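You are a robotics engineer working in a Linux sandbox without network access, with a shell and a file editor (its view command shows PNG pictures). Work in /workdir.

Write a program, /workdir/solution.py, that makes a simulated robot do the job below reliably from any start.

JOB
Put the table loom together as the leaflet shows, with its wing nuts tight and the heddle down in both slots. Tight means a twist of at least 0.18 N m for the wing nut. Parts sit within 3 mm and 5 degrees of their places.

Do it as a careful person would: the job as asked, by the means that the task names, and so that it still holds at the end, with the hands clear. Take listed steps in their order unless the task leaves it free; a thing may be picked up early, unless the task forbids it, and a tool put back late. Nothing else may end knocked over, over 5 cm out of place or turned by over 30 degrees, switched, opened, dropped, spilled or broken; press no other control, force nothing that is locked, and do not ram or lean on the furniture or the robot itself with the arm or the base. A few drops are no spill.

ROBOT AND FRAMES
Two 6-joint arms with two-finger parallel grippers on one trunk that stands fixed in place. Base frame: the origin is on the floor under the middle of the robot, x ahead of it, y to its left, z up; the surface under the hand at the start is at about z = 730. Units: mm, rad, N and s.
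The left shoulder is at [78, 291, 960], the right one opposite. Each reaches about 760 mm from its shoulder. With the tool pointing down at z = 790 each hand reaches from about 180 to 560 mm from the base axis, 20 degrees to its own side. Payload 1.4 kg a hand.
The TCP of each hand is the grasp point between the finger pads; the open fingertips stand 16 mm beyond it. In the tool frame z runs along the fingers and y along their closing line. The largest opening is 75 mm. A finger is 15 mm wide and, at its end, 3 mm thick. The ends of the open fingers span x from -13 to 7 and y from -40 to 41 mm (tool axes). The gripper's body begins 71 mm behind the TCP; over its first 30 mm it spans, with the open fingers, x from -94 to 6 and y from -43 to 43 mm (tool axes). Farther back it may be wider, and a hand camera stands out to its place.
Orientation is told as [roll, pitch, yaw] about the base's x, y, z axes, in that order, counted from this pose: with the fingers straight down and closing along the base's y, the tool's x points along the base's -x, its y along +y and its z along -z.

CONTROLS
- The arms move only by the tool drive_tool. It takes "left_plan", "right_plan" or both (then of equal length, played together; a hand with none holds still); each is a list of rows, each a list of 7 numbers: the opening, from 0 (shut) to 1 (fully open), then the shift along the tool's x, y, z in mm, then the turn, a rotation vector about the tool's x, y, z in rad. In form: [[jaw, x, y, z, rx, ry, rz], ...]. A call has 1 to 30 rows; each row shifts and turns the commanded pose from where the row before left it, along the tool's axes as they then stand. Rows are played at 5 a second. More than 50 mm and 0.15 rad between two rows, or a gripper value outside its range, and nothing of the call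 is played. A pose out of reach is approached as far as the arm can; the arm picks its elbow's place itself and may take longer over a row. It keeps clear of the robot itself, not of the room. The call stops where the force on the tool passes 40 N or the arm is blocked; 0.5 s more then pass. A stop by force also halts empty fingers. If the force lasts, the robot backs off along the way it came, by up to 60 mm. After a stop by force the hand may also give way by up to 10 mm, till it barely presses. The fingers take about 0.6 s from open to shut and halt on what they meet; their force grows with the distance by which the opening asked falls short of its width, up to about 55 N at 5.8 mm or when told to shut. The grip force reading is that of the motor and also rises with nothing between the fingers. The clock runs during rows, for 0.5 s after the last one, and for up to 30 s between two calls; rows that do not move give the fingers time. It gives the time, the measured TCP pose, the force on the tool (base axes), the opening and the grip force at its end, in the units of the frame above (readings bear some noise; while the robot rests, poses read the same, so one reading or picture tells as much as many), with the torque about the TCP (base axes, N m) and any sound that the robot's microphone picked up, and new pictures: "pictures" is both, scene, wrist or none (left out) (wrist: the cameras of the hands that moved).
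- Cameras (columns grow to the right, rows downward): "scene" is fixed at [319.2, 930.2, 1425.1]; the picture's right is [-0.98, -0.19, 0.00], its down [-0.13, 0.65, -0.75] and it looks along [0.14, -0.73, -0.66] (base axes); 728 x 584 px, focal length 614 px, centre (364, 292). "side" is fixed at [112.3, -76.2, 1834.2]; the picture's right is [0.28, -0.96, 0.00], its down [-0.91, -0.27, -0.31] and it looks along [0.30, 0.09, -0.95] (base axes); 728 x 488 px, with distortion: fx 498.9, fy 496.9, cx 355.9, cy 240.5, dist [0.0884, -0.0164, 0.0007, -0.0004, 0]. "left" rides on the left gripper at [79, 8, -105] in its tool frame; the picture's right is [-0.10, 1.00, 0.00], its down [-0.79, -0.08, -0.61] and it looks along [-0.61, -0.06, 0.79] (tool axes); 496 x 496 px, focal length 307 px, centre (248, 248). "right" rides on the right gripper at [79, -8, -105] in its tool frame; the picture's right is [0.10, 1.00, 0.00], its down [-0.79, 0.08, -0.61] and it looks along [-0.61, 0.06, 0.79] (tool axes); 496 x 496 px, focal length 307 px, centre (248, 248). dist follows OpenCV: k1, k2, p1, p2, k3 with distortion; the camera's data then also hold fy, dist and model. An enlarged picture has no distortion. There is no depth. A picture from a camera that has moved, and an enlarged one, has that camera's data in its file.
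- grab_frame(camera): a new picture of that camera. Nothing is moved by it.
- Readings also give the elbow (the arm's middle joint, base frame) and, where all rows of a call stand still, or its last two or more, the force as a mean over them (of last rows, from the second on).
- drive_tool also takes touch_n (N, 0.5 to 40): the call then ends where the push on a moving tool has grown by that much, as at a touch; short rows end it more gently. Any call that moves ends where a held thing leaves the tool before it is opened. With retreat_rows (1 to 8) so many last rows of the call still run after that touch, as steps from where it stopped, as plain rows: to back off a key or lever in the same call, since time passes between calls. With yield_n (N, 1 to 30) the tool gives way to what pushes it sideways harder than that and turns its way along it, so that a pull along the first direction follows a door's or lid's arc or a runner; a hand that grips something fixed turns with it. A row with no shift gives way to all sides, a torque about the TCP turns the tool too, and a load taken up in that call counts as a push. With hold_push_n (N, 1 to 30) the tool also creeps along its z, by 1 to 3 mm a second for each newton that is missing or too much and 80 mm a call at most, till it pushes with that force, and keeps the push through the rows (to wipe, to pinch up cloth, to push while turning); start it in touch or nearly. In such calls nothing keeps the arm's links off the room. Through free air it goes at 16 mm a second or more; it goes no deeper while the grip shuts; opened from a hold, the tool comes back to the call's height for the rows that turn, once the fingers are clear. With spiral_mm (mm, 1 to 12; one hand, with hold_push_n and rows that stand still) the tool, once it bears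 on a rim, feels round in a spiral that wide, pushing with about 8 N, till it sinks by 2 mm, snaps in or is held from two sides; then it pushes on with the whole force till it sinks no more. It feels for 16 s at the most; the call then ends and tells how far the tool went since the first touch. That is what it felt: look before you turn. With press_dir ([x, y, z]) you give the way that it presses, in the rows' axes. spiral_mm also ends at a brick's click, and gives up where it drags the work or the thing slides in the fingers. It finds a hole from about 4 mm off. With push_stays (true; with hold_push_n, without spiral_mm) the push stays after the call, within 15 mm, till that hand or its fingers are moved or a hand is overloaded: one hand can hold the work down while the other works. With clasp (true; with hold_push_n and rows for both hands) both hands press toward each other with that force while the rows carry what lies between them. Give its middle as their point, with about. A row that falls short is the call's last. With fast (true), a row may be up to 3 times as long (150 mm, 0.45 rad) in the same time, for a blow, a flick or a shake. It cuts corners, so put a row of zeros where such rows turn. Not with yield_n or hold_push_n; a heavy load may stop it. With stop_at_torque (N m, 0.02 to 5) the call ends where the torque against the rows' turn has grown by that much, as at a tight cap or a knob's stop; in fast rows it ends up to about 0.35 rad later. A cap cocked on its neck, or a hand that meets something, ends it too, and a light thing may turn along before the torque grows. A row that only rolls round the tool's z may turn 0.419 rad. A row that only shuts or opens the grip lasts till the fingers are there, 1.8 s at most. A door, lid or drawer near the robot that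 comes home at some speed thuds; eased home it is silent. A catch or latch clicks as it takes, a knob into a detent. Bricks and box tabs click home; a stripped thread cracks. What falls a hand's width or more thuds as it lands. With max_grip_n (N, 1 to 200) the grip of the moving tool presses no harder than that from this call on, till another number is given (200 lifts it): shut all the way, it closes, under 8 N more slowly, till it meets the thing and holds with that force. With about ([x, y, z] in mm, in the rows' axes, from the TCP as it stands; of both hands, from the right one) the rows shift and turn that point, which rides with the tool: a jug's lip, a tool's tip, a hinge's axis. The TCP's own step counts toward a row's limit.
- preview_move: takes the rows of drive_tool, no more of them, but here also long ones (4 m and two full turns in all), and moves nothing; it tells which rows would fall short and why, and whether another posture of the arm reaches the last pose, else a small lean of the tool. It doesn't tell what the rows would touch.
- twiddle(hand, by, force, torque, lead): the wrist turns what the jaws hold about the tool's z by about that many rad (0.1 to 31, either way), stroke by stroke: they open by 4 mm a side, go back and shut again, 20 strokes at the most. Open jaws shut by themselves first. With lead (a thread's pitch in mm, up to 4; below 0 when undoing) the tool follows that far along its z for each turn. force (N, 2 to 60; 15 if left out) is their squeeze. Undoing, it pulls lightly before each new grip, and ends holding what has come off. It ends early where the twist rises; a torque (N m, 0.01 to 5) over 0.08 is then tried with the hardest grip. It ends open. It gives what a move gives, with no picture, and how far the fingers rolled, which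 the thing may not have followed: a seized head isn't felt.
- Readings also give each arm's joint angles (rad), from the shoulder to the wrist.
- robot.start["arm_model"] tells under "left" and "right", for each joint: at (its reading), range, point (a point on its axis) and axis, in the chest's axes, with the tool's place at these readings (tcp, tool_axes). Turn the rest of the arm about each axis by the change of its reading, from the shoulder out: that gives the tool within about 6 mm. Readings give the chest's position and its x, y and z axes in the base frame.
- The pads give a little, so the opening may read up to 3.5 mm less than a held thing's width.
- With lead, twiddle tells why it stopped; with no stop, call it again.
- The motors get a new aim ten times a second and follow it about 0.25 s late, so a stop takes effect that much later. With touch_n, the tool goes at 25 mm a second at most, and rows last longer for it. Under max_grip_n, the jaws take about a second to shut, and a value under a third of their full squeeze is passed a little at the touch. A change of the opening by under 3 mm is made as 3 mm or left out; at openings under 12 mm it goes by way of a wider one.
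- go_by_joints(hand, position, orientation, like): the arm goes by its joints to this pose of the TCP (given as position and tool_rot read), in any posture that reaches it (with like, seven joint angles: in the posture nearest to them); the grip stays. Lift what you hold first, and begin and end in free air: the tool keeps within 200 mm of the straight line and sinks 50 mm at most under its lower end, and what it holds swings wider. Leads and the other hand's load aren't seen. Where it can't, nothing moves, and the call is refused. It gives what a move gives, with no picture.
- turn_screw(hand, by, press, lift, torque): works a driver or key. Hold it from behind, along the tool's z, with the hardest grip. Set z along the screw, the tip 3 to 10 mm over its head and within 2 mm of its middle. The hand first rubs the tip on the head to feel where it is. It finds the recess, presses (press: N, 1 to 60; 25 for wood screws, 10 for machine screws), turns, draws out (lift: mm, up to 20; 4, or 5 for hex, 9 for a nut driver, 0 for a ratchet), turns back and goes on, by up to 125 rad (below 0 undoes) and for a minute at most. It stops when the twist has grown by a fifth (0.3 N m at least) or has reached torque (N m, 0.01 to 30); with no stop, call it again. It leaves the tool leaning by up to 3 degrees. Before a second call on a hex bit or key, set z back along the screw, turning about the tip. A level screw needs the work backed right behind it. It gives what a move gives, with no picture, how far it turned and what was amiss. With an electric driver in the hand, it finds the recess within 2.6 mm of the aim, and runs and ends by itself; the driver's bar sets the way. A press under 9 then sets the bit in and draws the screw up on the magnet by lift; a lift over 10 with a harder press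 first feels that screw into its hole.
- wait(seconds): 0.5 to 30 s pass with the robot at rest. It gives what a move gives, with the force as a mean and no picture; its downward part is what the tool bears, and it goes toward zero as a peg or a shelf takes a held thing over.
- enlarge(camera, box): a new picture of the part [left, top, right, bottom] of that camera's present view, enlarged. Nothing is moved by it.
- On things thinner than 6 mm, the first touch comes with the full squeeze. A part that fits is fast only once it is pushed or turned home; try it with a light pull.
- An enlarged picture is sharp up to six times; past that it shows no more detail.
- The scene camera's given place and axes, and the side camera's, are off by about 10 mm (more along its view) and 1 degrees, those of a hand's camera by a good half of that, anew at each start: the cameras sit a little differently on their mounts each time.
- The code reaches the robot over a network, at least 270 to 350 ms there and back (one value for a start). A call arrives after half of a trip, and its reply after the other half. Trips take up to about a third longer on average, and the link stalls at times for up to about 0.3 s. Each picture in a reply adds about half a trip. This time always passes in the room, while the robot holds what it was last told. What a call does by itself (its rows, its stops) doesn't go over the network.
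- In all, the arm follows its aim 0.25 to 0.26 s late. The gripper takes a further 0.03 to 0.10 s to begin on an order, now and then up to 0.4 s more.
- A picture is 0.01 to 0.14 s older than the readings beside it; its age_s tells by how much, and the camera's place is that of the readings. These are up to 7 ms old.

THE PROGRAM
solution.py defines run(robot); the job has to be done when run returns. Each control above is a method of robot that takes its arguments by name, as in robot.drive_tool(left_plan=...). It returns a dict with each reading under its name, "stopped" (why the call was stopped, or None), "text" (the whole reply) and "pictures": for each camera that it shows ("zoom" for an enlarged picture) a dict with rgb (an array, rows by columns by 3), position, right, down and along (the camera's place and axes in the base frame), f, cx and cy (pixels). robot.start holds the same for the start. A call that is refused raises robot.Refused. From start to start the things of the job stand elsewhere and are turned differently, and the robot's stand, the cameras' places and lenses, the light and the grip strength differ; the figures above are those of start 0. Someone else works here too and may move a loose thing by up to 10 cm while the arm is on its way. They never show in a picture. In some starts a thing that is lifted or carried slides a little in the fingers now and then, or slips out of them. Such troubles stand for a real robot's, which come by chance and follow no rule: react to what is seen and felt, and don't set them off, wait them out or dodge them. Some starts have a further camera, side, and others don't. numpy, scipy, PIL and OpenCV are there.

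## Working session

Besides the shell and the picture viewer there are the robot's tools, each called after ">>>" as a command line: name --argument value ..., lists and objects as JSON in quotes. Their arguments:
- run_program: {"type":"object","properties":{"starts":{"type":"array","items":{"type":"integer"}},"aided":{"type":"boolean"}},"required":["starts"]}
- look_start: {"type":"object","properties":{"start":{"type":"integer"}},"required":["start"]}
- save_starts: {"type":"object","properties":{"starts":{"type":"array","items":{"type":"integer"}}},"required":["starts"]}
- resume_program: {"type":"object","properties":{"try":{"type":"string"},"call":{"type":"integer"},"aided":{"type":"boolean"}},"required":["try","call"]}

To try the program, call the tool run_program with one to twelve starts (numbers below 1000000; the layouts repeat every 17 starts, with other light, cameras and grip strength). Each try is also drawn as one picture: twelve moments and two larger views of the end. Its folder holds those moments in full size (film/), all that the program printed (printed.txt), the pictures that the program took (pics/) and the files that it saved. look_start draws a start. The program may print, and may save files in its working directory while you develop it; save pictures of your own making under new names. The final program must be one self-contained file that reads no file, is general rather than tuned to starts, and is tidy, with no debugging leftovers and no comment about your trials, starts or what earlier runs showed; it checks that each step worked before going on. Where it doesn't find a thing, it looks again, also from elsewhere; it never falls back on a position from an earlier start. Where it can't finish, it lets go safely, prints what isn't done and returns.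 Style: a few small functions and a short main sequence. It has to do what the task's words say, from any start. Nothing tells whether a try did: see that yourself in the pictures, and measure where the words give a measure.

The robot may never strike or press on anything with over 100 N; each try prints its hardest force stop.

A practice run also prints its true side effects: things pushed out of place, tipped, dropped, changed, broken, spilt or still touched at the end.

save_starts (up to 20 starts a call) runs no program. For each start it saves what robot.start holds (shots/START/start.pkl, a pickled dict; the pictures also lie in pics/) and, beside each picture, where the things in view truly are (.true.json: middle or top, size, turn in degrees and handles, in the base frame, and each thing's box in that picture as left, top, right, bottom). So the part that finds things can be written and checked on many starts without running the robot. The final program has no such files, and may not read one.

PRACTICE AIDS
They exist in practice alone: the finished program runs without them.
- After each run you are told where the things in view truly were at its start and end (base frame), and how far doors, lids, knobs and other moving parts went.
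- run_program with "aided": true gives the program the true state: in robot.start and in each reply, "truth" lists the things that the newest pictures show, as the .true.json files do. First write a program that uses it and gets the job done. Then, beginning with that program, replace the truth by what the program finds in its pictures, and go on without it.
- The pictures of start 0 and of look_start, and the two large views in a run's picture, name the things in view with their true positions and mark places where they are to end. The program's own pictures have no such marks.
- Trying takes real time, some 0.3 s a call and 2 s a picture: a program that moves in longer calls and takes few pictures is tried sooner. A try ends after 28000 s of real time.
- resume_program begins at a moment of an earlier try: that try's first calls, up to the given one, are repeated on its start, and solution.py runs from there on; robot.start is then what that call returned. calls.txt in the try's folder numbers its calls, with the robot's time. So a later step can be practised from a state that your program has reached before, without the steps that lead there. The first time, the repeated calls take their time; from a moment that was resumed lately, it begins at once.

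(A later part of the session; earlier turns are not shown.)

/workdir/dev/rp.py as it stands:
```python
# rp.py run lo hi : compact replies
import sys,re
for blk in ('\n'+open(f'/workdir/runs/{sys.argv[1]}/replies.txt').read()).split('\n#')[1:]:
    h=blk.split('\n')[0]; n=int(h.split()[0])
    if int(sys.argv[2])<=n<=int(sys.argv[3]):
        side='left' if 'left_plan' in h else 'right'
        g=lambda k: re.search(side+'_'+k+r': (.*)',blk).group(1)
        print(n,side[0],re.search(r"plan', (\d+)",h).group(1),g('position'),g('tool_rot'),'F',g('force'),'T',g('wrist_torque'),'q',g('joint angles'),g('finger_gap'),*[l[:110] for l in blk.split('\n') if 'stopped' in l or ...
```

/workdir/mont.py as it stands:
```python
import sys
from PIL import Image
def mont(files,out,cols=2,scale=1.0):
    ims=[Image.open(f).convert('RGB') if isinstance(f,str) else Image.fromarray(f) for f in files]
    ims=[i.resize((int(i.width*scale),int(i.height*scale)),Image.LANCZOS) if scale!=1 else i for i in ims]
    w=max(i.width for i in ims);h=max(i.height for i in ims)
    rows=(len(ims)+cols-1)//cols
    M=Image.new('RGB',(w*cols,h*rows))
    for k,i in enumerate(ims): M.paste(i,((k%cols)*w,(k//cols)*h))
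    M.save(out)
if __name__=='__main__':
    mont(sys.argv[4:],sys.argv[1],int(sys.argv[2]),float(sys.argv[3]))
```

>>> run_program --starts '[1785,1787,1788,1789,1790,1791,1794,1795,1797,1798,1800,1801]' --aided true

```text
start 1785: the program ran to its end; ended at 3055 s after 1094 calls; force stops 0; side effects: none; picture: runs/046_start1785/film.png
truly, at the start (base frame, mm): loom bed middle [427.0, 194.0, 770.0], turned -96.0 degrees; frame riser middle [474.0, 21.0, 737.0], turned 82.0 degrees; frame riser middle [318.0, -149.0, 737.0], turned 143.0 degrees; frame riser middle [478.0, -78.0, 737.0], turned -104.0 degrees; frame riser middle [400.0, -36.0, 737.0], turned -21.0 degrees; side rail middle [574.0, 489.0, 746.0], turned -81.0 degrees; side rail middle [569.0, 577.0, 746.0], turned -104.0 degrees; warp beam middle [563.0, 369.0, 741.0], turned -1.0 degrees; warp beam middle [482.0, 424.0, 741.0], turned 4.0 degrees; heddle block middle [411.0, 13.0, 751.0], turned 89.0 degrees; heddle block middle [531.0, -130.0, 751.0], turned -89.0 degrees; rigid heddle middle [634.0, 206.0, 772.0], turned -67.0 degrees; wound shuttle middle [383.0, -288.0, 739.0], turned -173.0 degrees; wing nut middle [619.0, 37.0, 739.0], turned 157.0 degrees; wing nut middle [755.0, -104.0, 739.0], turned 136.0 degrees; wing nut middle [385.0, -177.0, 739.0], turned -39.0 degrees
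truly, at the end (base frame, mm): loom bed middle [426.0, 196.0, 770.0], turned -96.0 degrees; frame riser middle [522.0, 291.0, 757.0], turned 10.0 degrees; frame riser middle [499.0, 82.0, 757.0], turned -25.0 degrees; frame riser middle [330.0, 101.0, 757.0], turned 98.0 degrees; frame riser middle [353.0, 310.0, 757.0], turned 107.0 degrees; side rail middle [437.0, 301.0, 780.0], turned -96.0 degrees; side rail middle [415.0, 92.0, 780.0], turned -96.0 degrees; warp beam middle [510.0, 187.0, 793.0], turned -96.0 degrees; warp beam middle [341.0, 206.0, 793.0], turned -96.0 degrees; heddle block middle [438.0, 300.0, 803.0], turned 83.0 degrees; heddle block middle [414.0, 91.0, 803.0], turned -97.0 degrees; rigid heddle middle [426.0, 196.0, 794.0], turned -96.0 degrees; wound shuttle middle [387.0, 201.0, 759.0], turned -96.0 degrees; wing nut middle [352.0, 310.0, 807.0], turned 123.0 degrees; wing nut middle [521.0, 291.0, 807.0], turned -151.0 degrees; wing nut middle [330.0, 101.0, 807.0], turned 57.0 degrees
Looking again: the hand does not get at the rail.
Looking again: the nut is not where it should be.
Looking again: the nut is not where it should be.
Looking again: the hand does not get at the nut.
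Looking again: the fingers have missed the nut.
Looking again: the fingers have missed the nut.
The loom is put together.

start 1787: the program ran to its end; ended at 2485 s after 944 calls; force stops 0; side effects: none; picture: runs/046_start1787/film.png
truly, at the start (base frame, mm): loom bed middle [322.0, 173.0, 770.0], turned -5.0 degrees; frame riser middle [383.0, -45.0, 737.0], turned -23.0 degrees; frame riser middle [482.0, -211.0, 737.0], turned 137.0 degrees; frame riser middle [402.0, -237.0, 737.0], turned 150.0 degrees; frame riser middle [438.0, 3.0, 737.0], turned -73.0 degrees; side rail middle [307.0, 497.0, 746.0], turned -87.0 degrees; side rail middle [413.0, 589.0, 746.0], turned -63.0 degrees; warp beam middle [358.0, 378.0, 741.0], turned -178.0 degrees; warp beam middle [348.0, 445.0, 741.0], turned 0.0 degrees; heddle block middle [390.0, -130.0, 751.0], turned -165.0 degrees; heddle block middle [308.0, -22.0, 751.0], turned 102.0 degrees; rigid heddle middle [533.0, 147.0, 772.0], turned -101.0 degrees; wound shuttle middle [551.0, -76.0, 739.0], turned -75.0 degrees; wing nut middle [220.0, -15.0, 739.0], turned -149.0 degrees; wing nut middle [204.0, -159.0, 739.0], turned 37.0 degrees; wing nut middle [266.0, -277.0, 739.0], turned -89.0 degrees
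truly, at the end (base frame, mm): loom bed middle [340.0, 185.0, 770.0], turned -12.0 degrees; frame riser middle [255.0, 289.0, 757.0], turned -102.0 degrees; frame riser middle [426.0, 80.0, 757.0], turned -170.0 degrees; frame riser middle [220.0, 122.0, 757.0], turned 163.0 degrees; frame riser middle [460.0, 246.0, 757.0], turned 38.0 degrees; side rail middle [237.0, 205.0, 780.0], turned -12.0 degrees; side rail middle [443.0, 164.0, 780.0], turned 169.0 degrees; warp beam middle [357.0, 267.0, 793.0], turned 168.0 degrees; warp beam middle [323.0, 101.0, 793.0], turned -12.0 degrees; heddle block middle [238.0, 205.0, 803.0], turned -12.0 degrees; heddle block middle [443.0, 163.0, 803.0], turned -12.0 degrees; rigid heddle middle [340.0, 184.0, 794.0], turned -12.0 degrees; wound shuttle middle [332.0, 146.0, 759.0], turned -12.0 degrees; wing nut middle [254.0, 289.0, 807.0], turned 65.0 degrees; wing nut middle [426.0, 80.0, 807.0], turned -98.0 degrees; wing nut middle [460.0, 247.0, 807.0], turned -63.0 degrees
Looking again: the hand does not get at the nut.
The loom is put together.

start 1788: the program ran to its end; ended at 2141 s after 781 calls; force stops 0; side effects: none; picture: runs/046_start1788/film.png
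truly, at the start (base frame, mm): loom bed middle [388.0, 97.0, 770.0], turned -99.0 degrees; frame riser middle [449.0, -236.0, 737.0], turned -68.0 degrees; frame riser middle [517.0, -110.0, 737.0], turned 152.0 degrees; frame riser middle [303.0, -335.0, 737.0], turned -118.0 degrees; frame riser middle [283.0, -224.0, 737.0], turned 70.0 degrees; side rail middle [419.0, 514.0, 746.0], turned 78.0 degrees; side rail middle [378.0, 411.0, 746.0], turned -109.0 degrees; warp beam middle [443.0, 281.0, 741.0], turned 179.0 degrees; warp beam middle [562.0, 325.0, 741.0], turned 1.0 degrees; heddle block middle [648.0, 156.0, 751.0], turned 169.0 degrees; heddle block middle [266.0, -105.0, 751.0], turned 8.0 degrees; rigid heddle middle [584.0, 78.0, 772.0], turned -84.0 degrees; wound shuttle middle [612.0, -165.0, 739.0], turned 1.0 degrees; wing nut middle [316.0, -103.0, 739.0], turned 60.0 degrees; wing nut middle [552.0, -318.0, 739.0], turned 12.0 degrees; wing nut middle [354.0, -251.0, 739.0], turned 176.0 degrees
truly, at the end (base frame, mm): loom bed middle [389.0, 99.0, 770.0], turned -100.0 degrees; frame riser middle [288.0, 10.0, 757.0], turned -117.0 degrees; frame riser middle [324.0, 218.0, 757.0], turned -134.0 degrees; frame riser middle [455.0, -19.0, 757.0], turned 96.0 degrees; frame riser middle [491.0, 188.0, 757.0], turned 132.0 degrees; side rail middle [372.0, -4.0, 780.0], turned 80.0 degrees; side rail middle [407.0, 203.0, 780.0], turned -100.0 degrees; warp beam middle [472.0, 84.0, 793.0], turned 80.0 degrees; warp beam middle [305.0, 114.0, 793.0], turned -100.0 degrees; heddle block middle [407.0, 203.0, 803.0], turned -100.0 degrees; heddle block middle [371.0, -4.0, 803.0], turned 80.0 degrees; rigid heddle middle [389.0,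 100.0, 794.0], turned -100.0 degrees; wound shuttle middle [351.0, 107.0, 759.0], turned 80.0 degrees; wing nut middle [491.0, 188.0, 807.0], turned 122.0 degrees; wing nut middle [323.0, 217.0, 807.0], turned 10.0 degrees; wing nut middle [455.0, -19.0, 807.0], turned -116.0 degrees
Looking again: the riser is not where it should be.
The loom is put together.

start 1789: the program ran to its end; ended at 2032 s after 760 calls; force stops 1, the hardest at 40 N; side effects: none; picture: runs/046_start1789/film.png
truly, at the start (base frame, mm): loom bed middle [432.0, 161.0, 770.0], turned -89.0 degrees; frame riser middle [547.0, -78.0, 737.0], turned -20.0 degrees; frame riser middle [483.0, -50.0, 737.0], turned -50.0 degrees; frame riser middle [263.0, 290.0, 737.0], turned 2.0 degrees; frame riser middle [279.0, -237.0, 737.0], turned -55.0 degrees; side rail middle [460.0, 499.0, 746.0], turned -92.0 degrees; side rail middle [564.0, 562.0, 746.0], turned -79.0 degrees; warp beam middle [533.0, 382.0, 741.0], turned -5.0 degrees; warp beam middle [403.0, 445.0, 741.0], turned 1.0 degrees; heddle block middle [285.0, 121.0, 751.0], turned 0.0 degrees; heddle block middle [630.0, -129.0, 751.0], turned 34.0 degrees; rigid heddle middle [609.0, 185.0, 772.0], turned -92.0 degrees; wound shuttle middle [547.0, -214.0, 739.0], turned 79.0 degrees; wing nut middle [482.0, -185.0, 739.0], turned 43.0 degrees; wing nut middle [412.0, -139.0, 739.0], turned 1.0 degrees; wing nut middle [388.0, -96.0, 739.0], turned -151.0 degrees
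truly, at the end (base frame, mm): loom bed middle [431.0, 164.0, 770.0], turned -90.0 degrees; frame riser middle [517.0, 59.0, 757.0], turned 35.0 degrees; frame riser middle [515.0, 269.0, 757.0], turned -7.0 degrees; frame riser middle [345.0, 268.0, 757.0], turned -47.0 degrees; frame riser middle [346.0, 58.0, 757.0], turned 6.0 degrees; side rail middle [432.0, 59.0, 780.0], turned -89.0 degrees; side rail middle [430.0, 269.0, 780.0], turned -90.0 degrees; warp beam middle [516.0, 164.0, 793.0], turned -90.0 degrees; warp beam middle [346.0, 163.0, 793.0], turned -89.0 degrees; heddle block middle [431.0, 268.0, 803.0], turned 91.0 degrees; heddle block middle [432.0, 59.0, 803.0], turned 91.0 degrees; rigid heddle middle [431.0, 164.0, 794.0], turned -90.0 degrees; wound shuttle middle [391.0, 163.0, 759.0], turned 91.0 degrees; wing nut middle [517.0, 59.0, 807.0], turned 1.0 degrees; wing nut middle [347.0, 58.0, 807.0], turned 73.0 degrees; wing nut middle [345.0, 268.0, 807.0], turned -41.0 degrees
The loom is put together.

start 1790: the program ran to its end; ended at 2311 s after 830 calls; force stops 0; side effects: none; picture: runs/046_start1790/film.png
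truly, at the start (base frame, mm): loom bed middle [467.0, 0.0, 770.0], turned -89.0 degrees; frame riser middle [353.0, -341.0, 737.0], turned 180.0 degrees; frame riser middle [306.0, -256.0, 737.0], turned 13.0 degrees; frame riser middle [319.0, 56.0, 737.0], turned -107.0 degrees; frame riser middle [368.0, -198.0, 737.0], turned -86.0 degrees; side rail middle [462.0, 366.0, 746.0], turned -98.0 degrees; side rail middle [401.0, 440.0, 746.0], turned 96.0 degrees; warp beam middle [562.0, 194.0, 741.0], turned 6.0 degrees; warp beam middle [518.0, 291.0, 741.0], turned -2.0 degrees; heddle block middle [446.0, -193.0, 751.0], turned -86.0 degrees; heddle block middle [523.0, -296.0, 751.0], turned -129.0 degrees; rigid heddle middle [637.0, 22.0, 772.0], turned -82.0 degrees; wound shuttle middle [619.0, -227.0, 739.0], turned -92.0 degrees; wing nut middle [685.0, -339.0, 739.0], turned 57.0 degrees; wing nut middle [692.0, -231.0, 739.0], turned -3.0 degrees; wing nut middle [413.0, -282.0, 739.0], turned 147.0 degrees
truly, at the end (base frame, mm): loom bed middle [465.0, 1.0, 770.0], turned -89.0 degrees; frame riser middle [553.0, -102.0, 757.0], turned 91.0 degrees; frame riser middle [383.0, -106.0, 757.0], turned -2.0 degrees; frame riser middle [378.0, 103.0, 757.0], turned -19.0 degrees; frame riser middle [548.0, 108.0, 757.0], turned -31.0 degrees; side rail middle [469.0, -104.0, 780.0], turned -88.0 degrees; side rail middle [463.0, 105.0, 780.0], turned 91.0 degrees; warp beam middle [551.0, 3.0, 793.0], turned -89.0 degrees; warp beam middle [381.0, -1.0, 793.0], turned -89.0 degrees; heddle block middle [463.0, 105.0, 803.0], turned -89.0 degrees; heddle block middle [469.0, -104.0, 803.0], turned -88.0 degrees; rigid heddle middle [466.0,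 0.0, 794.0], turned -89.0 degrees; wound shuttle middle [427.0, -1.0, 759.0], turned 92.0 degrees; wing nut middle [548.0, 108.0, 807.0], turned 110.0 degrees; wing nut middle [553.0, -102.0, 807.0], turned -25.0 degrees; wing nut middle [378.0, 103.0, 807.0], turned -65.0 degrees
The loom is put together.

start 1791: the program ran to its end; ended at 2361 s after 868 calls; force stops 2, the hardest at 40 N; side effects: none; picture: runs/046_start1791/film.png
truly, at the start (base frame, mm): loom bed middle [476.0, 27.0, 770.0], turned -89.0 degrees; frame riser middle [376.0, -371.0, 737.0], turned -86.0 degrees; frame riser middle [643.0, -384.0, 737.0], turned -25.0 degrees; frame riser middle [327.0, -237.0, 737.0], turned -37.0 degrees; frame riser middle [644.0, -197.0, 737.0], turned 145.0 degrees; side rail middle [458.0, 298.0, 746.0], turned 91.0 degrees; side rail middle [441.0, 404.0, 746.0], turned -115.0 degrees; warp beam middle [417.0, 210.0, 741.0], turned -3.0 degrees; warp beam middle [645.0, 341.0, 741.0], turned -85.0 degrees; heddle block middle [366.0, -303.0, 751.0], turned 93.0 degrees; heddle block middle [377.0, -184.0, 751.0], turned -168.0 degrees; rigid heddle middle [672.0, 27.0, 772.0], turned -110.0 degrees; wound shuttle middle [494.0, -203.0, 739.0], turned 171.0 degrees; wing nut middle [610.0, -281.0, 739.0], turned 32.0 degrees; wing nut middle [652.0, -124.0, 739.0], turned 58.0 degrees; wing nut middle [315.0, -126.0, 739.0], turned 132.0 degrees
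truly, at the end (base frame, mm): loom bed middle [464.0, 27.0, 770.0], turned -90.0 degrees; frame riser middle [379.0, -78.0, 757.0], turned -48.0 degrees; frame riser middle [379.0, 132.0, 757.0], turned 39.0 degrees; frame riser middle [549.0, 132.0, 757.0], turned 13.0 degrees; frame riser middle [549.0, -77.0, 757.0], turned 128.0 degrees; side rail middle [464.0, -78.0, 780.0], turned 90.0 degrees; side rail middle [464.0, 132.0, 780.0], turned -90.0 degrees; warp beam middle [379.0, 27.0, 793.0], turned -90.0 degrees; warp beam middle [549.0, 27.0, 793.0], turned -90.0 degrees; heddle block middle [464.0, -78.0, 803.0], turned 90.0 degrees; heddle block middle [464.0, 132.0, 803.0], turned -90.0 degrees; rigid heddle middle [464.0, 26.0, 794.0], turned -90.0 degrees; wound shuttle middle [425.0, 28.0, 759.0], turned -90.0 degrees; wing nut middle [549.0, -78.0, 807.0], turned -78.0 degrees; wing nut middle [378.0, 132.0, 807.0], turned -66.0 degrees; wing nut middle [548.0, 132.0, 807.0], turned 108.0 degrees
Looking again: the hand does not get at the riser.
Looking again: the hand does not get at the nut.
The loom is put together.

start 1794: the program ran to its end; ended at 919 s after 307 calls; force stops 0; side effects: none; picture: runs/046_start1794/film.png
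truly, at the start (base frame, mm): loom bed middle [453.0, 116.0, 770.0], turned 108.0 degrees; frame riser middle [387.0, -123.0, 737.0], turned -178.0 degrees; frame riser middle [723.0, -122.0, 737.0], turned -105.0 degrees; frame riser middle [422.0, -312.0, 737.0], turned -93.0 degrees; frame riser middle [463.0, -203.0, 737.0], turned 38.0 degrees; side rail middle [476.0, 441.0, 746.0], turned -86.0 degrees; side rail middle [474.0, 521.0, 746.0], turned -78.0 degrees; warp beam middle [479.0, 332.0, 741.0], turned 0.0 degrees; warp beam middle [553.0, 391.0, 741.0], turned 0.0 degrees; heddle block middle [372.0, -176.0, 751.0], turned 13.0 degrees; heddle block middle [536.0, -133.0, 751.0], turned -5.0 degrees; rigid heddle middle [672.0, 200.0, 772.0], turned -74.0 degrees; wound shuttle middle [638.0, -32.0, 739.0], turned 91.0 degrees; wing nut middle [503.0, -194.0, 739.0], turned 91.0 degrees; wing nut middle [478.0, -346.0, 739.0], turned 43.0 degrees; wing nut middle [478.0, -102.0, 739.0], turned -134.0 degrees
truly, at the end (base frame, mm): loom bed middle [440.0, 115.0, 770.0], turned 107.0 degrees; frame riser middle [387.0, -123.0, 737.0], turned -178.0 degrees; frame riser middle [723.0, -138.0, 737.0], turned -96.0 degrees; frame riser middle [422.0, -312.0, 737.0], turned -93.0 degrees; frame riser middle [463.0, -203.0, 737.0], turned 38.0 degrees; side rail middle [476.0, 441.0, 746.0], turned -86.0 degrees; side rail middle [474.0, 521.0, 746.0], turned -78.0 degrees; warp beam middle [479.0, 332.0, 741.0], turned 0.0 degrees; warp beam middle [553.0, 391.0, 741.0], turned 0.0 degrees; heddle block middle [372.0, -176.0, 751.0], turned 13.0 degrees; heddle block middle [536.0, -133.0, 751.0], turned -5.0 degrees; rigid heddle middle [672.0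, 200.0, 772.0], turned -74.0 degrees; wound shuttle middle [693.0, -54.0, 739.0], turned 101.0 degrees; wing nut middle [503.0, -194.0, 739.0], turned 91.0 degrees; wing nut middle [478.0, -346.0, 739.0], turned 43.0 degrees; wing nut middle [478.0, -102.0, 739.0], turned -134.0 degrees
Looking again: the shuttle is not in the hand.
Looking again: the fingers have missed the shuttle.
Looking again: the fingers have missed the shuttle.
Looking again: the fingers have missed the shuttle.
Looking again: the fingers have missed the shuttle.
Not done: 1 x shuttle, 4 x riser, 2 x rail, 2 x beam, 4 x nut, 2 x block, 1 x heddle

start 1795: the program ran to its end; ended at 2296 s after 828 calls; force stops 0; side effects: none; picture: runs/046_start1795/film.png
truly, at the start (base frame, mm): loom bed middle [420.0, 125.0, 770.0], turned -90.0 degrees; frame riser middle [509.0, -255.0, 737.0], turned 110.0 degrees; frame riser middle [313.0, -268.0, 737.0], turned 156.0 degrees; frame riser middle [266.0, 68.0, 737.0], turned -72.0 degrees; frame riser middle [454.0, -280.0, 737.0], turned -87.0 degrees; side rail middle [405.0, 431.0, 746.0], turned -89.0 degrees; side rail middle [378.0, 486.0, 746.0], turned -92.0 degrees; warp beam middle [409.0, 310.0, 741.0], turned -169.0 degrees; warp beam middle [384.0, 382.0, 741.0], turned 3.0 degrees; heddle block middle [662.0, -15.0, 751.0], turned 159.0 degrees; heddle block middle [306.0, -105.0, 751.0], turned -9.0 degrees; rigid heddle middle [583.0, 121.0, 772.0], turned -91.0 degrees; wound shuttle middle [577.0, -149.0, 739.0], turned -76.0 degrees; wing nut middle [258.0, 163.0, 739.0], turned -18.0 degrees; wing nut middle [669.0, 208.0, 739.0], turned -92.0 degrees; wing nut middle [385.0, -190.0, 739.0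], turned 109.0 degrees
truly, at the end (base frame, mm): loom bed middle [412.0, 124.0, 770.0], turned -93.0 degrees; frame riser middle [322.0, 23.0, 757.0], turned 123.0 degrees; frame riser middle [492.0, 14.0, 757.0], turned 149.0 degrees; frame riser middle [503.0, 224.0, 757.0], turned 76.0 degrees; frame riser middle [333.0, 233.0, 757.0], turned -22.0 degrees; side rail middle [407.0, 19.0, 780.0], turned -93.0 degrees; side rail middle [417.0, 229.0, 780.0], turned -93.0 degrees; warp beam middle [327.0, 128.0, 793.0], turned 87.0 degrees; warp beam middle [497.0, 119.0, 793.0], turned -93.0 degrees; heddle block middle [407.0, 19.0, 803.0], turned -93.0 degrees; heddle block middle [417.0, 228.0, 803.0], turned 87.0 degrees; rigid heddle middle [411.0, 123.0, 794.0], turned -93.0 degrees; wound shuttle middle [374.0, 127.0, 759.0], turned 87.0 degrees; wing nut middle [492.0, 15.0, 807.0], turned 174.0 degrees; wing nut middle [503.0, 224.0, 807.0], turned -1.0 degrees; wing nut middle [322.0, 23.0, 807.0], turned -6.0 degrees
Looking again: the fingers have missed the nut.
The loom is put together.

start 1797: the program ran to its end; ended at 2128 s after 798 calls; force stops 0; side effects: none; picture: runs/046_start1797/film.png
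truly, at the start (base frame, mm): loom bed middle [471.0, 119.0, 770.0], turned -94.0 degrees; frame riser middle [624.0, 21.0, 737.0], turned 176.0 degrees; frame riser middle [457.0, -151.0, 737.0], turned -48.0 degrees; frame riser middle [428.0, -265.0, 737.0], turned 53.0 degrees; frame riser middle [502.0, -228.0, 737.0], turned 70.0 degrees; side rail middle [511.0, 482.0, 746.0], turned -108.0 degrees; side rail middle [524.0, 565.0, 746.0], turned -97.0 degrees; warp beam middle [474.0, 326.0, 741.0], turned -2.0 degrees; warp beam middle [465.0, 380.0, 741.0], turned -3.0 degrees; heddle block middle [567.0, -135.0, 751.0], turned -25.0 degrees; heddle block middle [354.0, -66.0, 751.0], turned 174.0 degrees; rigid heddle middle [648.0, 208.0, 772.0], turned -88.0 degrees; wound shuttle middle [647.0, -200.0, 739.0], turned 74.0 degrees; wing nut middle [553.0, -48.0, 739.0], turned 174.0 degrees; wing nut middle [386.0, -133.0, 739.0], turned 3.0 degrees; wing nut middle [403.0, -61.0, 739.0], turned -109.0 degrees
truly, at the end (base frame, mm): loom bed middle [469.0, 131.0, 770.0], turned -97.0 degrees; frame riser middle [566.0, 225.0, 757.0], turned -132.0 degrees; frame riser middle [398.0, 245.0, 757.0], turned -2.0 degrees; frame riser middle [373.0, 36.0, 757.0], turned 172.0 degrees; frame riser middle [542.0, 16.0, 757.0], turned 111.0 degrees; side rail middle [481.0, 235.0, 780.0], turned -97.0 degrees; side rail middle [457.0, 26.0, 780.0], turned -97.0 degrees; warp beam middle [385.0, 141.0, 793.0], turned -97.0 degrees; warp beam middle [553.0, 120.0, 793.0], turned 83.0 degrees; heddle block middle [457.0, 26.0, 803.0], turned -97.0 degrees; heddle block middle [481.0, 235.0, 803.0], turned -96.0 degrees; rigid heddle middle [469.0, 131.0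, 794.0], turned -96.0 degrees; wound shuttle middle [431.0, 135.0, 759.0], turned 83.0 degrees; wing nut middle [397.0, 245.0, 807.0], turned 67.0 degrees; wing nut middle [541.0, 16.0, 807.0], turned -12.0 degrees; wing nut middle [566.0, 225.0, 807.0], turned -54.0 degrees
The loom is put together.

start 1798: the program ran to its end; ended at 2570 s after 980 calls; force stops 0; side effects: none; picture: runs/046_start1798/film.png
truly, at the start (base frame, mm): loom bed middle [522.0, 100.0, 770.0], turned -93.0 degrees; frame riser middle [492.0, -408.0, 737.0], turned 33.0 degrees; frame riser middle [452.0, -360.0, 737.0], turned -83.0 degrees; frame riser middle [373.0, 74.0, 737.0], turned -139.0 degrees; frame riser middle [794.0, -228.0, 737.0], turned 78.0 degrees; side rail middle [518.0, 391.0, 746.0], turned -87.0 degrees; side rail middle [613.0, 474.0, 746.0], turned -98.0 degrees; warp beam middle [558.0, 273.0, 741.0], turned -4.0 degrees; warp beam middle [531.0, 337.0, 741.0], turned -2.0 degrees; heddle block middle [489.0, -256.0, 751.0], turned 114.0 degrees; heddle block middle [504.0, -141.0, 751.0], turned -72.0 degrees; rigid heddle middle [689.0, 73.0, 772.0], turned -91.0 degrees; wound shuttle middle [644.0, -217.0, 739.0], turned -77.0 degrees; wing nut middle [371.0, -29.0, 739.0], turned -86.0 degrees; wing nut middle [442.0, -91.0, 739.0], turned 131.0 degrees; wing nut middle [418.0, -293.0, 739.0], turned -80.0 degrees
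truly, at the end (base frame, mm): loom bed middle [453.0, 104.0, 770.0], turned -91.0 degrees; frame riser middle [365.0, 1.0, 757.0], turned 64.0 degrees; frame riser middle [535.0, -2.0, 757.0], turned -66.0 degrees; frame riser middle [370.0, 212.0, 757.0], turned -156.0 degrees; frame riser middle [540.0, 208.0, 757.0], turned -81.0 degrees; side rail middle [455.0, 210.0, 780.0], turned -91.0 degrees; side rail middle [450.0, -1.0, 780.0], turned -91.0 degrees; warp beam middle [538.0, 102.0, 793.0], turned -92.0 degrees; warp beam middle [368.0, 106.0, 793.0], turned -92.0 degrees; heddle block middle [451.0, -1.0, 803.0], turned 89.0 degrees; heddle block middle [455.0, 210.0, 803.0], turned -91.0 degrees; rigid heddle middle [453.0, 104.0, 794.0], turned -91.0 degrees; wound shuttle middle [414.0, 105.0, 759.0], turned -91.0 degrees; wing nut middle [370.0, 211.0, 807.0], turned -42.0 degrees; wing nut middle [540.0, 207.0, 807.0], turned 136.0 degrees; wing nut middle [365.0, 1.0, 807.0], turned -174.0 degrees
Looking again: the hand does not get at the nut.
The loom is put together.

start 1800: the program ran to its end; ended at 673 s after 239 calls; force stops 0; side effects: none; picture: runs/046_start1800/film.png
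truly, at the start (base frame, mm): loom bed middle [370.0, 89.0, 770.0], turned -90.0 degrees; frame riser middle [273.0, -96.0, 737.0], turned -165.0 degrees; frame riser middle [347.0, -183.0, 737.0], turned -114.0 degrees; frame riser middle [438.0, -367.0, 737.0], turned 69.0 degrees; frame riser middle [411.0, -207.0, 737.0], turned 169.0 degrees; side rail middle [352.0, 393.0, 746.0], turned -88.0 degrees; side rail middle [313.0, 493.0, 746.0], turned -91.0 degrees; warp beam middle [361.0, 267.0, 741.0], turned 0.0 degrees; warp beam middle [337.0, 330.0, 741.0], turned -7.0 degrees; heddle block middle [275.0, -285.0, 751.0], turned -36.0 degrees; heddle block middle [222.0, -25.0, 751.0], turned 24.0 degrees; rigid heddle middle [536.0, 145.0, 772.0], turned -80.0 degrees; wound shuttle middle [542.0, -187.0, 739.0], turned -55.0 degrees; wing nut middle [302.0, -401.0, 739.0], turned -78.0 degrees; wing nut middle [417.0, -144.0, 739.0], turned -72.0 degrees; wing nut middle [366.0, -125.0, 739.0], turned -117.0 degrees
truly, at the end (base frame, mm): loom bed middle [370.0, 89.0, 770.0], turned -90.0 degrees; frame riser middle [273.0, -96.0, 737.0], turned -165.0 degrees; frame riser middle [347.0, -183.0, 737.0], turned -114.0 degrees; frame riser middle [438.0, -367.0, 737.0], turned 69.0 degrees; frame riser middle [411.0, -207.0, 737.0], turned 169.0 degrees; side rail middle [352.0, 393.0, 746.0], turned -88.0 degrees; side rail middle [313.0, 493.0, 746.0], turned -91.0 degrees; warp beam middle [361.0, 267.0, 741.0], turned 0.0 degrees; warp beam middle [337.0, 330.0, 741.0], turned -7.0 degrees; heddle block middle [275.0, -285.0, 751.0], turned -36.0 degrees; heddle block middle [306.0, -143.0, 751.0], turned -45.0 degrees; rigid heddle middle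 [536.0, 145.0, 772.0], turned -80.0 degrees; wound shuttle middle [554.0, -186.0, 744.0], turned -36.0 degrees; wing nut middle [302.0, -401.0, 739.0], turned -78.0 degrees; wing nut middle [417.0, -144.0, 739.0], turned -72.0 degrees; wing nut middle [366.0, -125.0, 739.0], turned -117.0 degrees
Looking again: the shuttle is not where it should be.
Looking again: the shuttle is not where it should be.
Looking again: the shuttle is not where it should be.
Looking again: the shuttle is not where it should be.
Looking again: the shuttle is not where it should be.
Not done: 1 x shuttle, 4 x riser, 2 x rail, 2 x beam, 4 x nut, 2 x block, 1 x heddle

start 1801: the program ran to its end; ended at 2203 s after 785 calls; force stops 1, the hardest at 40 N; side effects: none; picture: runs/046_start1801/film.png
truly, at the start (base frame, mm): loom bed middle [345.0, 61.0, 770.0], turned 1.0 degrees; frame riser middle [537.0, -98.0, 737.0], turned -137.0 degrees; frame riser middle [263.0, -406.0, 737.0], turned 17.0 degrees; frame riser middle [205.0, -284.0, 737.0], turned 55.0 degrees; frame riser middle [400.0, -135.0, 737.0], turned -148.0 degrees; side rail middle [300.0, 329.0, 746.0], turned 94.0 degrees; side rail middle [523.0, 414.0, 746.0], turned -76.0 degrees; warp beam middle [353.0, 228.0, 741.0], turned -2.0 degrees; warp beam middle [370.0, 277.0, 741.0], turned 1.0 degrees; heddle block middle [611.0, 87.0, 751.0], turned -159.0 degrees; heddle block middle [218.0, -167.0, 751.0], turned -129.0 degrees; rigid heddle middle [534.0, 73.0, 772.0], turned -96.0 degrees; wound shuttle middle [538.0, -321.0, 739.0], turned -60.0 degrees; wing nut middle [429.0, -218.0, 739.0], turned -7.0 degrees; wing nut middle [360.0, -316.0, 739.0], turned 177.0 degrees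; wing nut middle [382.0, -365.0, 739.0], turned 134.0 degrees
truly, at the end (base frame, mm): loom bed middle [344.0, 62.0, 770.0], turned 0.0 degrees; frame riser middle [238.0, -23.0, 757.0], turned -2.0 degrees; frame riser middle [449.0, -24.0, 757.0], turned -113.0 degrees; frame riser middle [239.0, 148.0, 757.0], turned 10.0 degrees; frame riser middle [449.0, 147.0, 757.0], turned 124.0 degrees; side rail middle [238.0, 62.0, 780.0], turned 180.0 degrees; side rail middle [449.0, 62.0, 780.0], turned 180.0 degrees; warp beam middle [344.0, -23.0, 793.0], turned 0.0 degrees; warp beam middle [344.0, 147.0, 793.0], turned 0.0 degrees; heddle block middle [449.0, 62.0, 803.0], turned 179.0 degrees; heddle block middle [239.0, 62.0, 803.0], turned 0.0 degrees; rigid heddle middle [344.0, 62.0, 794.0], turned 0.0 degrees; wound shuttle middle [344.0, 24.0, 759.0], turned 0.0 degrees; wing nut middle [449.0, 147.0, 807.0], turned -58.0 degrees; wing nut middle [239.0, 148.0, 807.0], turned 94.0 degrees; wing nut middle [448.0, -23.0, 807.0], turned 72.0 degrees
Looking again: the block is not where it should be.
The loom is put together.
```

```bash
cd /workdir; cp -r src tmp/src_046; cat dev/notes.py; python dev/notes.py 046_start1794 0 200 | cut -c1-260
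```

```text
import sys,re,glob
run,lo,hi=sys.argv[1],int(sys.argv[2]),int(sys.argv[3]); w=int(sys.argv[4]) if len(sys.argv)>4 else 130
L=open(glob.glob(f'runs/*{run}*/notes.txt')[-1] if not run.startswith('0') else f'runs/{run}/notes.txt').read().split('\n')
h=''; out=''
for i,l in enumerate(L[lo-1:hi],lo):
    l=re.sub(r'\s+',' ',l).replace('[ ','[').replace(' ]',']')
    if l.startswith((' bed',' end','spare')): continue
    if l.startswith(' show'): h+=' #'+l.split()[1]; continue
    if l.startswith(' held'): h+=' |'+l; continue
    if l.startswith('found'): out+=' '+l[6:]; continue
    if l.startswith(('stroke','sound','down','lag')): out+=f'\n{i} {l[:w]}{h}'; h=''
    else: out+=h+f'\n{i} {l[:w]}'; h=''
print(out+h)

0 
```

```bash
cd /workdir; python dev/notes.py 046_start1800 0 200 | cut -c1-260
```

```text
0 
```

```bash
cd /workdir; python dev/notes.py 046_start1794 1 300 200| cut -c1-260
```

```text
1 bed [449.41 117.64] 107.91 20
2 bed [451.1 117.09] 107.77 21
3 bed [451.85 116.72] 107.74 21 rail [473. 526. 730.] 0.61 shuttle [638. -32. 730.] 0.6 heddle [671. 201. 738.] 0.59 riser [420. -315. 730.] 0.57 beam [552. 395. 730.] 0.55 riser [723. -124. 730.] 0.55 riser [387. -122. 730.] 0.54 riser [462. -205. 730.] 0.53 
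23 bed goal [431.85 116.72] []
24 TOW (105, 85) [-20. 0. 0.] left [1.5707963267948966, 0] 0.3 call 52
26 towed [-14.08 4.33 -1.18] F [4.9, -1.1, -1.8]
27 towed [-11.83 4.97 -2.36] F [6.8, -1.1, -1.7]
28 towed [-10.77 5.27 -2.73] F [7.1, -0.4, -0.6]
29 towed [-7.53 4.9 -3.21] F [7.6, -0.8, 0.8]
31 bed now [448.2 119.29] 110.0 #1
33 TOW (-105, 85) [-21.34 -0.75 0.] left [1.5707963267948966, 0.2] 0.3 call 65
35 towed [-15.79 0.48 1.59] F [7.4, -2.3, -1.6]
36 towed [-7.54 0.56 -1.92] F [6.8, -1.7, -1.4]
37 towed [-3.52 0.9 -2.91] F [7.6, -1.6, -1.0]
38 towed [-2.69 1.41 -2.63] F [8.3, -2.2, -0.3]
40 bed now [441.09 117.91] 107.03 #2
42 PLAN shuttle right [638. -32.] [340. -260. 730.] 2.4 3.51 call 78 t 2878.82
43 inspect shuttle [1.66 2.58 -3.7] -0.05 0.65 0 #3
45 inspect shuttle [-0.14 -3.03 -3.7] 0.15 0.55 0 #4
47 at grasp [-0.04 -2.77 -4.68] [-0.74 0.38 -5.12] F [1.4, 0.3, 1.6]
48 inspect shuttle [0.95 -3.19 -3.45] -0.2 0.56 0 #5
50 at grasp [0.11 -2.99 -4.88] [-1.62 0.48 -9.06] F [-4.9, -1.3, 3.7]
51 inspect shuttle [-0.1 -0.03 -3.4] -0.04 0.56 0 #6
53 at grasp [-0.14 -0.23 -4.94] [-1.61 0.19 -9.95] F [-5.3, -0.9, 3.5]
54 inspect shuttle [-0.41 -0. -3.04] -0.06 0.56 0 #7
56 at grasp [0.25 0.5 -4.65] [-1.04 0.7 -10.36] F [-7.6, -2.6, 2.7]
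57 gripped 27.6 30.7
58 HALT stopped in row 8 (right hand): the held thing left the tool; the commanded pose is now the measured one []
59 lifted 0.0
60 TROUBLE the shuttle is not in the hand call 95 bed[440, 115, 770] 107/0; riser[387, -123, 737] -178/0; riser[723, -122, 737] -105/0; riser[422, -312, 737] -93/0; riser[463, -203, 737] 38/0; rail[476,  shuttle [644. -32. 730.] 0.6 riser [421. -315. 730.] 0.5
81 PLAN shuttle right [644. -32.] [340. -260. 730.] 3.15 4.05 call 133 t 3008.64
82 inspect shuttle [-0.13 -1.19 -4.] -0.43 0.63 0 #8
84 inspect shuttle [-1.41 0.09 -2.42] 0.04 0.59 0 #9
86 at grasp [-1.67 0.52 -3.51] [-1.81 -0.15 -10.28] F [-1.4, -0.5, 1.3]
87 inspect shuttle [-0.99 2.76 -1.67] 0.26 0.59 0 #10
89 at grasp [1.27 1.87 -2.2] [0.3 -1.16 -11.06] F [1.9, 0.3, 3.2]
90 gripped 0.0 31.02
91 TROUBLE the fingers have missed the shuttle call 144 bed[440, 115, 770] 107/0; riser[387, -123, 737] -178/0; riser[723, -122, 737] -105/0; riser[422, -312, 737] -93/0; riser[463, -203, 737] 38/0; rail heddle [671. 201. 738.] 0.61 rail [473. 525. 730.] 0.6 s
111 PLAN shuttle right [673. -29.] [340. -260. 730.] 3.6 4.76 call 179 t 3127.29
112 inspect shuttle [1.69 -2.15 -3.23] -0.62 0.6 0 #11
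114 inspect shuttle [0.09 0.07 -1.25] -1.01 0.47 0 #12
116 at grasp [-0.64 -0.08 -3.29] [-2.33 -1.83 -11.46] F [-7.4, -3.9, 1.3]
117 inspect shuttle [-1.15 2.75 -0.93] 0.19 0.48 0 #13
119 at grasp [-1.63 2.16 -2.73] [-2.62 -2.37 -11.76] F [-7.2, -3.3, 1.7]
120 gripped 0.0 30.65
121 TROUBLE the fingers have missed the shuttle call 190 bed[440, 115, 770] 107/0; riser[387, -123, 737] -178/0; riser[723, -122, 737] -105/0; riser[422, -312, 737] -93/0; riser[463, -203, 737] 38/0; rail rail [473. 525. 730.] 0.61 heddle [671. 201. 738.] 0.6 
141 PLAN shuttle right [692. -28.] [340. -260. 730.] 3.9 5.82 call 226 t 3247.64
142 inspect shuttle [4.11 -4.37 -7.28] -0.56 0.57 0 #14
144 inspect shuttle [2.38 -2.57 -3.12] 0.72 0.5 0 #15
146 at grasp [0.4 -1.99 -4.6] [-2.17 0.46 -2.24] F [-9.1, -4.0, 2.3]
147 inspect shuttle [2.96 3.07 -3.61] 0.9 0.52 0 #16
149 at grasp [0.01 1.22 -5.43] [-5.07 -1.48 -6.52] F [1.0, 1.4, 1.8]
150 inspect shuttle [-0.01 0.37 -2.58] 0.18 0.52 0 #17
152 at grasp [2.12 1.87 -3.96] [-2.45 0.35 -3.93] F [-8.1, -2.4, 1.9]
153 inspect shuttle [0.14 2.81 -2.03] 0.17 0.52 0 #18
155 at grasp [0.84 1.35 -3.85] [-2.32 -1.43 -4.21] F [-7.1, -2.6, 1.5]
156 gripped 0.0 30.65
157 TROUBLE the fingers have missed the shuttle call 241 bed[440, 115, 770] 107/0; riser[387, -123, 737] -178/0; riser[723, -122, 737] -105/0; riser[422, -312, 737] -93/0; riser[463, -203, 737] 38/0; rail heddle [671. 201. 738.] 0.64 shuttle [729. -27. 730.] 0
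175 RAKE shuttle right 722.66 [0.85 0.07 -0.52] [3.56 8.34 -2.6] 0.18 10.73 call 277
176 inspect shuttle [-0.13 -2.81 -4.82] -0.63 0.58 0 #19
178 inspect shuttle [0.61 -0.16 -0.91] -0.1 0.52 0
180 lag [-0.82 -0.04 -4.04] #20
181 laid [3. 1.86 2.29] F [-7.3, -2.7, 3.6] #21
183 drawn [-60.94 -30.23 6.06] F [5.7, 2.0, -1.7] #22
185 TRUE bed[440, 115, 770] 107/0; riser[387, -123, 737] -178/0; riser[719, -135, 737] -91/0; riser[422, -312, 737] -93/0; riser[463, -203, 737] 38/0; rail[476, 441, 746] -86/0; rail[474, 521, 746] -78/0;
186 inspect shuttle [-2.72 2.47 -1.92] -4.91 0.51 0 #23
188 PLAN shuttle left [666. -59.] [320. 480. 730.] 4.02 3.98 call 289 t 3394.66
189 inspect shuttle [0.39 -6.13 0.72] 0.59 0.64 0 #24
191 inspect shuttle [0.85 5.16 -0.22] 0.41 0.49 0 #25
193 at grasp [-0.47 3.97 -1.57] [-0.43 0.26 -2.39] F [-7.1, 3.7, 3.3]
194 inspect shuttle [0.37 0.68 -0.58] 0.04 0.5 0 #26
196 at grasp [-0.65 0.81 -1.93] [-1.19 0.61 -2.96] F [-6.8, 3.2, 2.6]
197 gripped 0.0 31.02
198 TROUBLE the fingers have missed the shuttle call 303 bed[440, 115, 770] 107/0; riser[387, -123, 737] -178/0; riser[719, -135, 737] -91/0; riser[422, -312, 737] -93/0; riser[463, -203, 737] 38/0; rail[
199 END bed[440, 115, 770] 107/0; riser[387, -123, 737] -178/0; riser[723, -138, 737] -96/0; riser[422, -312, 737] -93/0; riser[463, -203, 737] 38/0; rail[476, 441, 746] -86/0; rail[474, 521, 746] -78/0; 
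200 
```

```bash
cd /workdir; python dev/notes.py 046_start1800 1 300 200 | cut -c1-260
```

```text
1 bed [383.97 92.12] -89.42 19
2 bed [382.37 93.] -89.29 19
3 bed [382.35 93.] -89.29 19 riser [452. -366. 730.] 0.64 heddle [548. 149. 738.] 0.62 riser [286. -93. 730.] 0.59 riser [361. -180. 730.] 0.57 riser [425. -204. 730.] 0.56 shuttle [554. -184. 730.] 0.56 nut [316. -401. 730.] 0.54 rail [321. 499. 730.] 0.54 bl
20 PLAN shuttle right [554. -184.] [343. 93. 750.] 0.22 0.49 call 52 t 2716.02
21 inspect shuttle [10.22 3.88 -4.14] 0.53 0.73 0 #1
23 inspect shuttle [8.88 -0.61 10.98] 5.29 0.14 0 #2
25 TROUBLE the shuttle is not where it should be call 60 bed[370, 89, 770] -90/0; riser[273, -96, 737] -165/0; riser[347, -183, 737] -114/0; riser[438, -367, 737] 69/0; riser[411, -207, 737] 169/0; rail[ riser [360. -182. 730.] 0.67 riser [424. -206. 730.] 0.6
44 PLAN shuttle right [564. -186.] [343. 93. 750.] 0.45 1.0 call 96 t 2860.7
45 inspect shuttle [1.81 -9.34 -0.98] -2.72 0.27 0 #3
47 TROUBLE the shuttle is not where it should be call 99 bed[370, 89, 770] -90/0; riser[273, -96, 737] -165/0; riser[347, -183, 737] -114/0; riser[438, -367, 737] 69/0; riser[411, -207, 737] 169/0; rail[ riser [359. -182. 730.] 0.64 riser [424. -206. 730.] 0.6
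65 PLAN block right [235. -23.] [320. -140. 730.] 0.31 0.18 call 135 t 2948.29
66 inspect block [-0.08 1.81 -0.79] -0.07 0.68 0.68 #4
68 hidden block
69 at grasp [-0.24 -0.48 0.22] [-0.33 0.65 -0.24] F [0.7, 0.2, 1.7]
70 gripped 49.2 50.0
71 lifted 49.2
73 down [-0.35 0.62 -2.29 0.22 -0.04 -0.1] F [-1.0, 1.1, 5.6] | held 0.63 [1.04 -0.09 0.33 -0.11 -0.61 -0.04] 49.2
74 inspect block [-0.08 -1. -2.1] 0.21 0.68 0.63 #5
76 TRUE ['block[306, -143, 751] -45/0']
77 PLAN shuttle right [565. -186.] [343. 93. 750.] 1.2 1.82 call 153 t 2989.99
78 inspect shuttle [-6.05 -25.68 -2.05] -2.45 0.3 0 #6
80 inspect shuttle [4.17 16.05 0.45] -0.38 0.24 0 #7
82 TROUBLE the shuttle is not where it should be call 158 bed[370, 89, 770] -90/0; riser[273, -96, 737] -165/0; riser[347, -183, 737] -114/0; riser[438, -367, 737] 69/0; riser[411, -207, 737] 169/0; rail heddle [547. 151. 738.] 0.63 riser [361. -182. 730.] 0.6
100 PLAN shuttle right [571. -181.] [343. 93. 750.] 0.9 2.45 call 194 t 3099.86
101 inspect shuttle [12.33 -7.04 -0.17] -0.45 0.24 0 #8
103 TROUBLE the shuttle is not where it should be call 196 bed[370, 89, 770] -90/0; riser[273, -96, 737] -165/0; riser[347, -183, 737] -114/0; riser[438, -367, 737] 69/0; riser[411, -207, 737] 169/0; rail riser [285. -95. 730.] 0.66 riser [360. -182. 730.] 0.6
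121 PLAN shuttle right [569. -180.] [343. 93. 750.] 0.75 3.43 call 232 t 3195.76
122 inspect shuttle [6.24 -13.06 0.56] -0.23 0.23 0 #9
124 TROUBLE the shuttle is not where it should be call 234 bed[370, 89, 770] -90/0; riser[273, -96, 737] -165/0; riser[347, -183, 737] -114/0; riser[438, -367, 737] 69/0; riser[411, -207, 737] 169/0; rail
125 END bed[370, 89, 770] -90/0; riser[273, -96, 737] -165/0; riser[347, -183, 737] -114/0; riser[438, -367, 737] 69/0; riser[411, -207, 737] 169/0; rail[352, 393, 746] -88/0; rail[313, 493, 746] -91/0; b
126 
```

```bash
cd /workdir; python mont.py tmp/m.png 3 1 runs/046_start1800/show_001.jpg runs/046_start1800/show_002.jpg runs/046_start1800/show_003.jpg runs/046_start1794/show_007.jpg runs/046_start1794/show_010.jpg runs/046_start1794/show_026.jpg; grep -a "TROUBLE" runs/046_start1800/notes.txt | grep -o "shuttle\[[^;]*"; python dev/rp.py 046_start1800 52 60 | cut -c1-200; cat dev/rec.py; cat dev/bn.py
```

```text
shuttle[554, -182, 744] -43/90
shuttle[545, -188, 744] -33/90
shuttle[563, -185, 745] -33/90
shuttle[554, -186, 744] -36/90
shuttle[554, -186, 744] -36/90
53 l 30 [232.9, 419.6, 994.8] [0.009, -0.009, 0.206] F [2.4, 0.5, 2.2] T [0.08, 0.0, -0.07] q [-0.534, -0.087, 0.0, 1.85, 1.37, 1.576, -0.328] 75.0
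54 l 7 [190.8, 429.6, 1000.4] [0.005, -0.01, 0.571] F [2.4, 1.5, 2.2] T [0.07, 0.0, -0.05] q [-0.737, -0.176, 0.0, 1.904, 1.405, 1.574, -0.166] 75.0
55 r 30 [506.7, -218.6, 896.6] [-0.103, -0.08, -0.906] F [-7.6, -1.3, -0.9] T [0.05, 0.08, 0.05] q [0.14, 0.963, 0.0, 0.735, 1.492, 1.691, 1.054] 75.0
56 r 7 [534.4, -168.1, 813.7] [-0.086, -0.115, -0.944] F [-6.0, -2.1, 0.7] T [0.0, 0.0, -0.04] q [0.236, 1.189, 0.0, 0.627, 1.363, 1.709, 1.189] 75.0
58 r 15 [539.4, -166.7, 766.4] [-0.098, -0.115, -0.928] F [-4.5, -0.3, 1.1] T [0.02, -0.04, -0.04] q [0.237, 1.293, 0.0, 0.607, 1.286, 1.714, 1.176] 48.0
59 r 16 [537.4, -169.6, 747.0] [-0.108, -0.105, -0.93] F [-3.6, 0.3, 1.6] T [0.03, 0.0, 0.0] q [0.232, 1.326, 0.0, 0.621, 1.253, 1.71, 1.173] 48.0
import pickle,sys
f=open(f'/workdir/runs/{sys.argv[1]}/records.pkl','rb'); lo,hi=(int(sys.argv[3]),int(sys.argv[4])) if len(sys.argv)>4 else (0,1e9)
while True:
    try: r=pickle.load(f)
    except EOFError: break
    if r['tag']!='locate' and lo<=r['call']<=hi: print(r['tag'],r['call'],'s',r['shown'],r['force'],[(t['name'].split()[-1],[int(v) for v in t['centre']],t['yaw'],t.get('tilt')) for t in r['truth'] if sys.argv[2] in t['name'] or 'bed' in t['name']])
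exec(open('/workdir/dev/bm.py').read())
def recs(run):
    out=[]
    with open(f'/workdir/runs/{run}/records.pkl','rb') as f:
        while True:
            try: out.append(pickle.load(f))
            except EOFError: return out
_C={}
def state(run,r,base=None):
    """bench, arm, views for a new-style record"""
    if run not in _C: _C[run]=first_bench(base or run),hand_pics(run)[1 if base else 0:]
    b,pics=_C[run]; arm=b.arms[r['side']=='right']; b.parts=[]; b.bed.pose=r['bed'].copy()
    for k,pose,seat in r['parts']:
        p=Part(k,pose); p.seat=seat; b.parts.append(p)
    key=(run,len(b.seated()))
    if _C.get('key')!=key:
        b.loom=b.bed.shape
        for p in b.seated()[:1]: b.fix(p,p.seat)
        _C['key']=key
    return b,arm,[view_of(arm,pics[n-1],gap) for n,gap in r['views']]
def crop(v,items,centre,half=60,z=5,others=()):
    u=v.project(centre); l,t=(u-half).astype(int); M=np.float32([[z,0,-l*z+(z-1)/2],[0,z,-t*z+(z-1)/2]])
    img=cv2.warpAffine(v.rgb,M,(2*half*z,2*half*z),flags=cv2.INTER_CUBIC)
    for k,(S,T) in enumerate(items):
        i,w=outline(v,S,T,[*others,*hand_of(v,S)])
        for p in v.project(apply(T,S.points[i])): cv2.circle(img,tuple(np.rint(M@np.r_[p,1]).astype(int)),1,[(0,255,0),(255,0,255),(0,255,255)][k],-1)
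    return img
def sheet(ims,cols,path='/workdir/tmp/a.png'):
    ims=ims+[np.zeros_like(ims[0])]*(-len(ims)%cols)
    cv2.imwrite(path,np.vstack([np.hstack(ims[i:i+cols]) for i in range(0,len(ims),cols)])[...,::-1])
```

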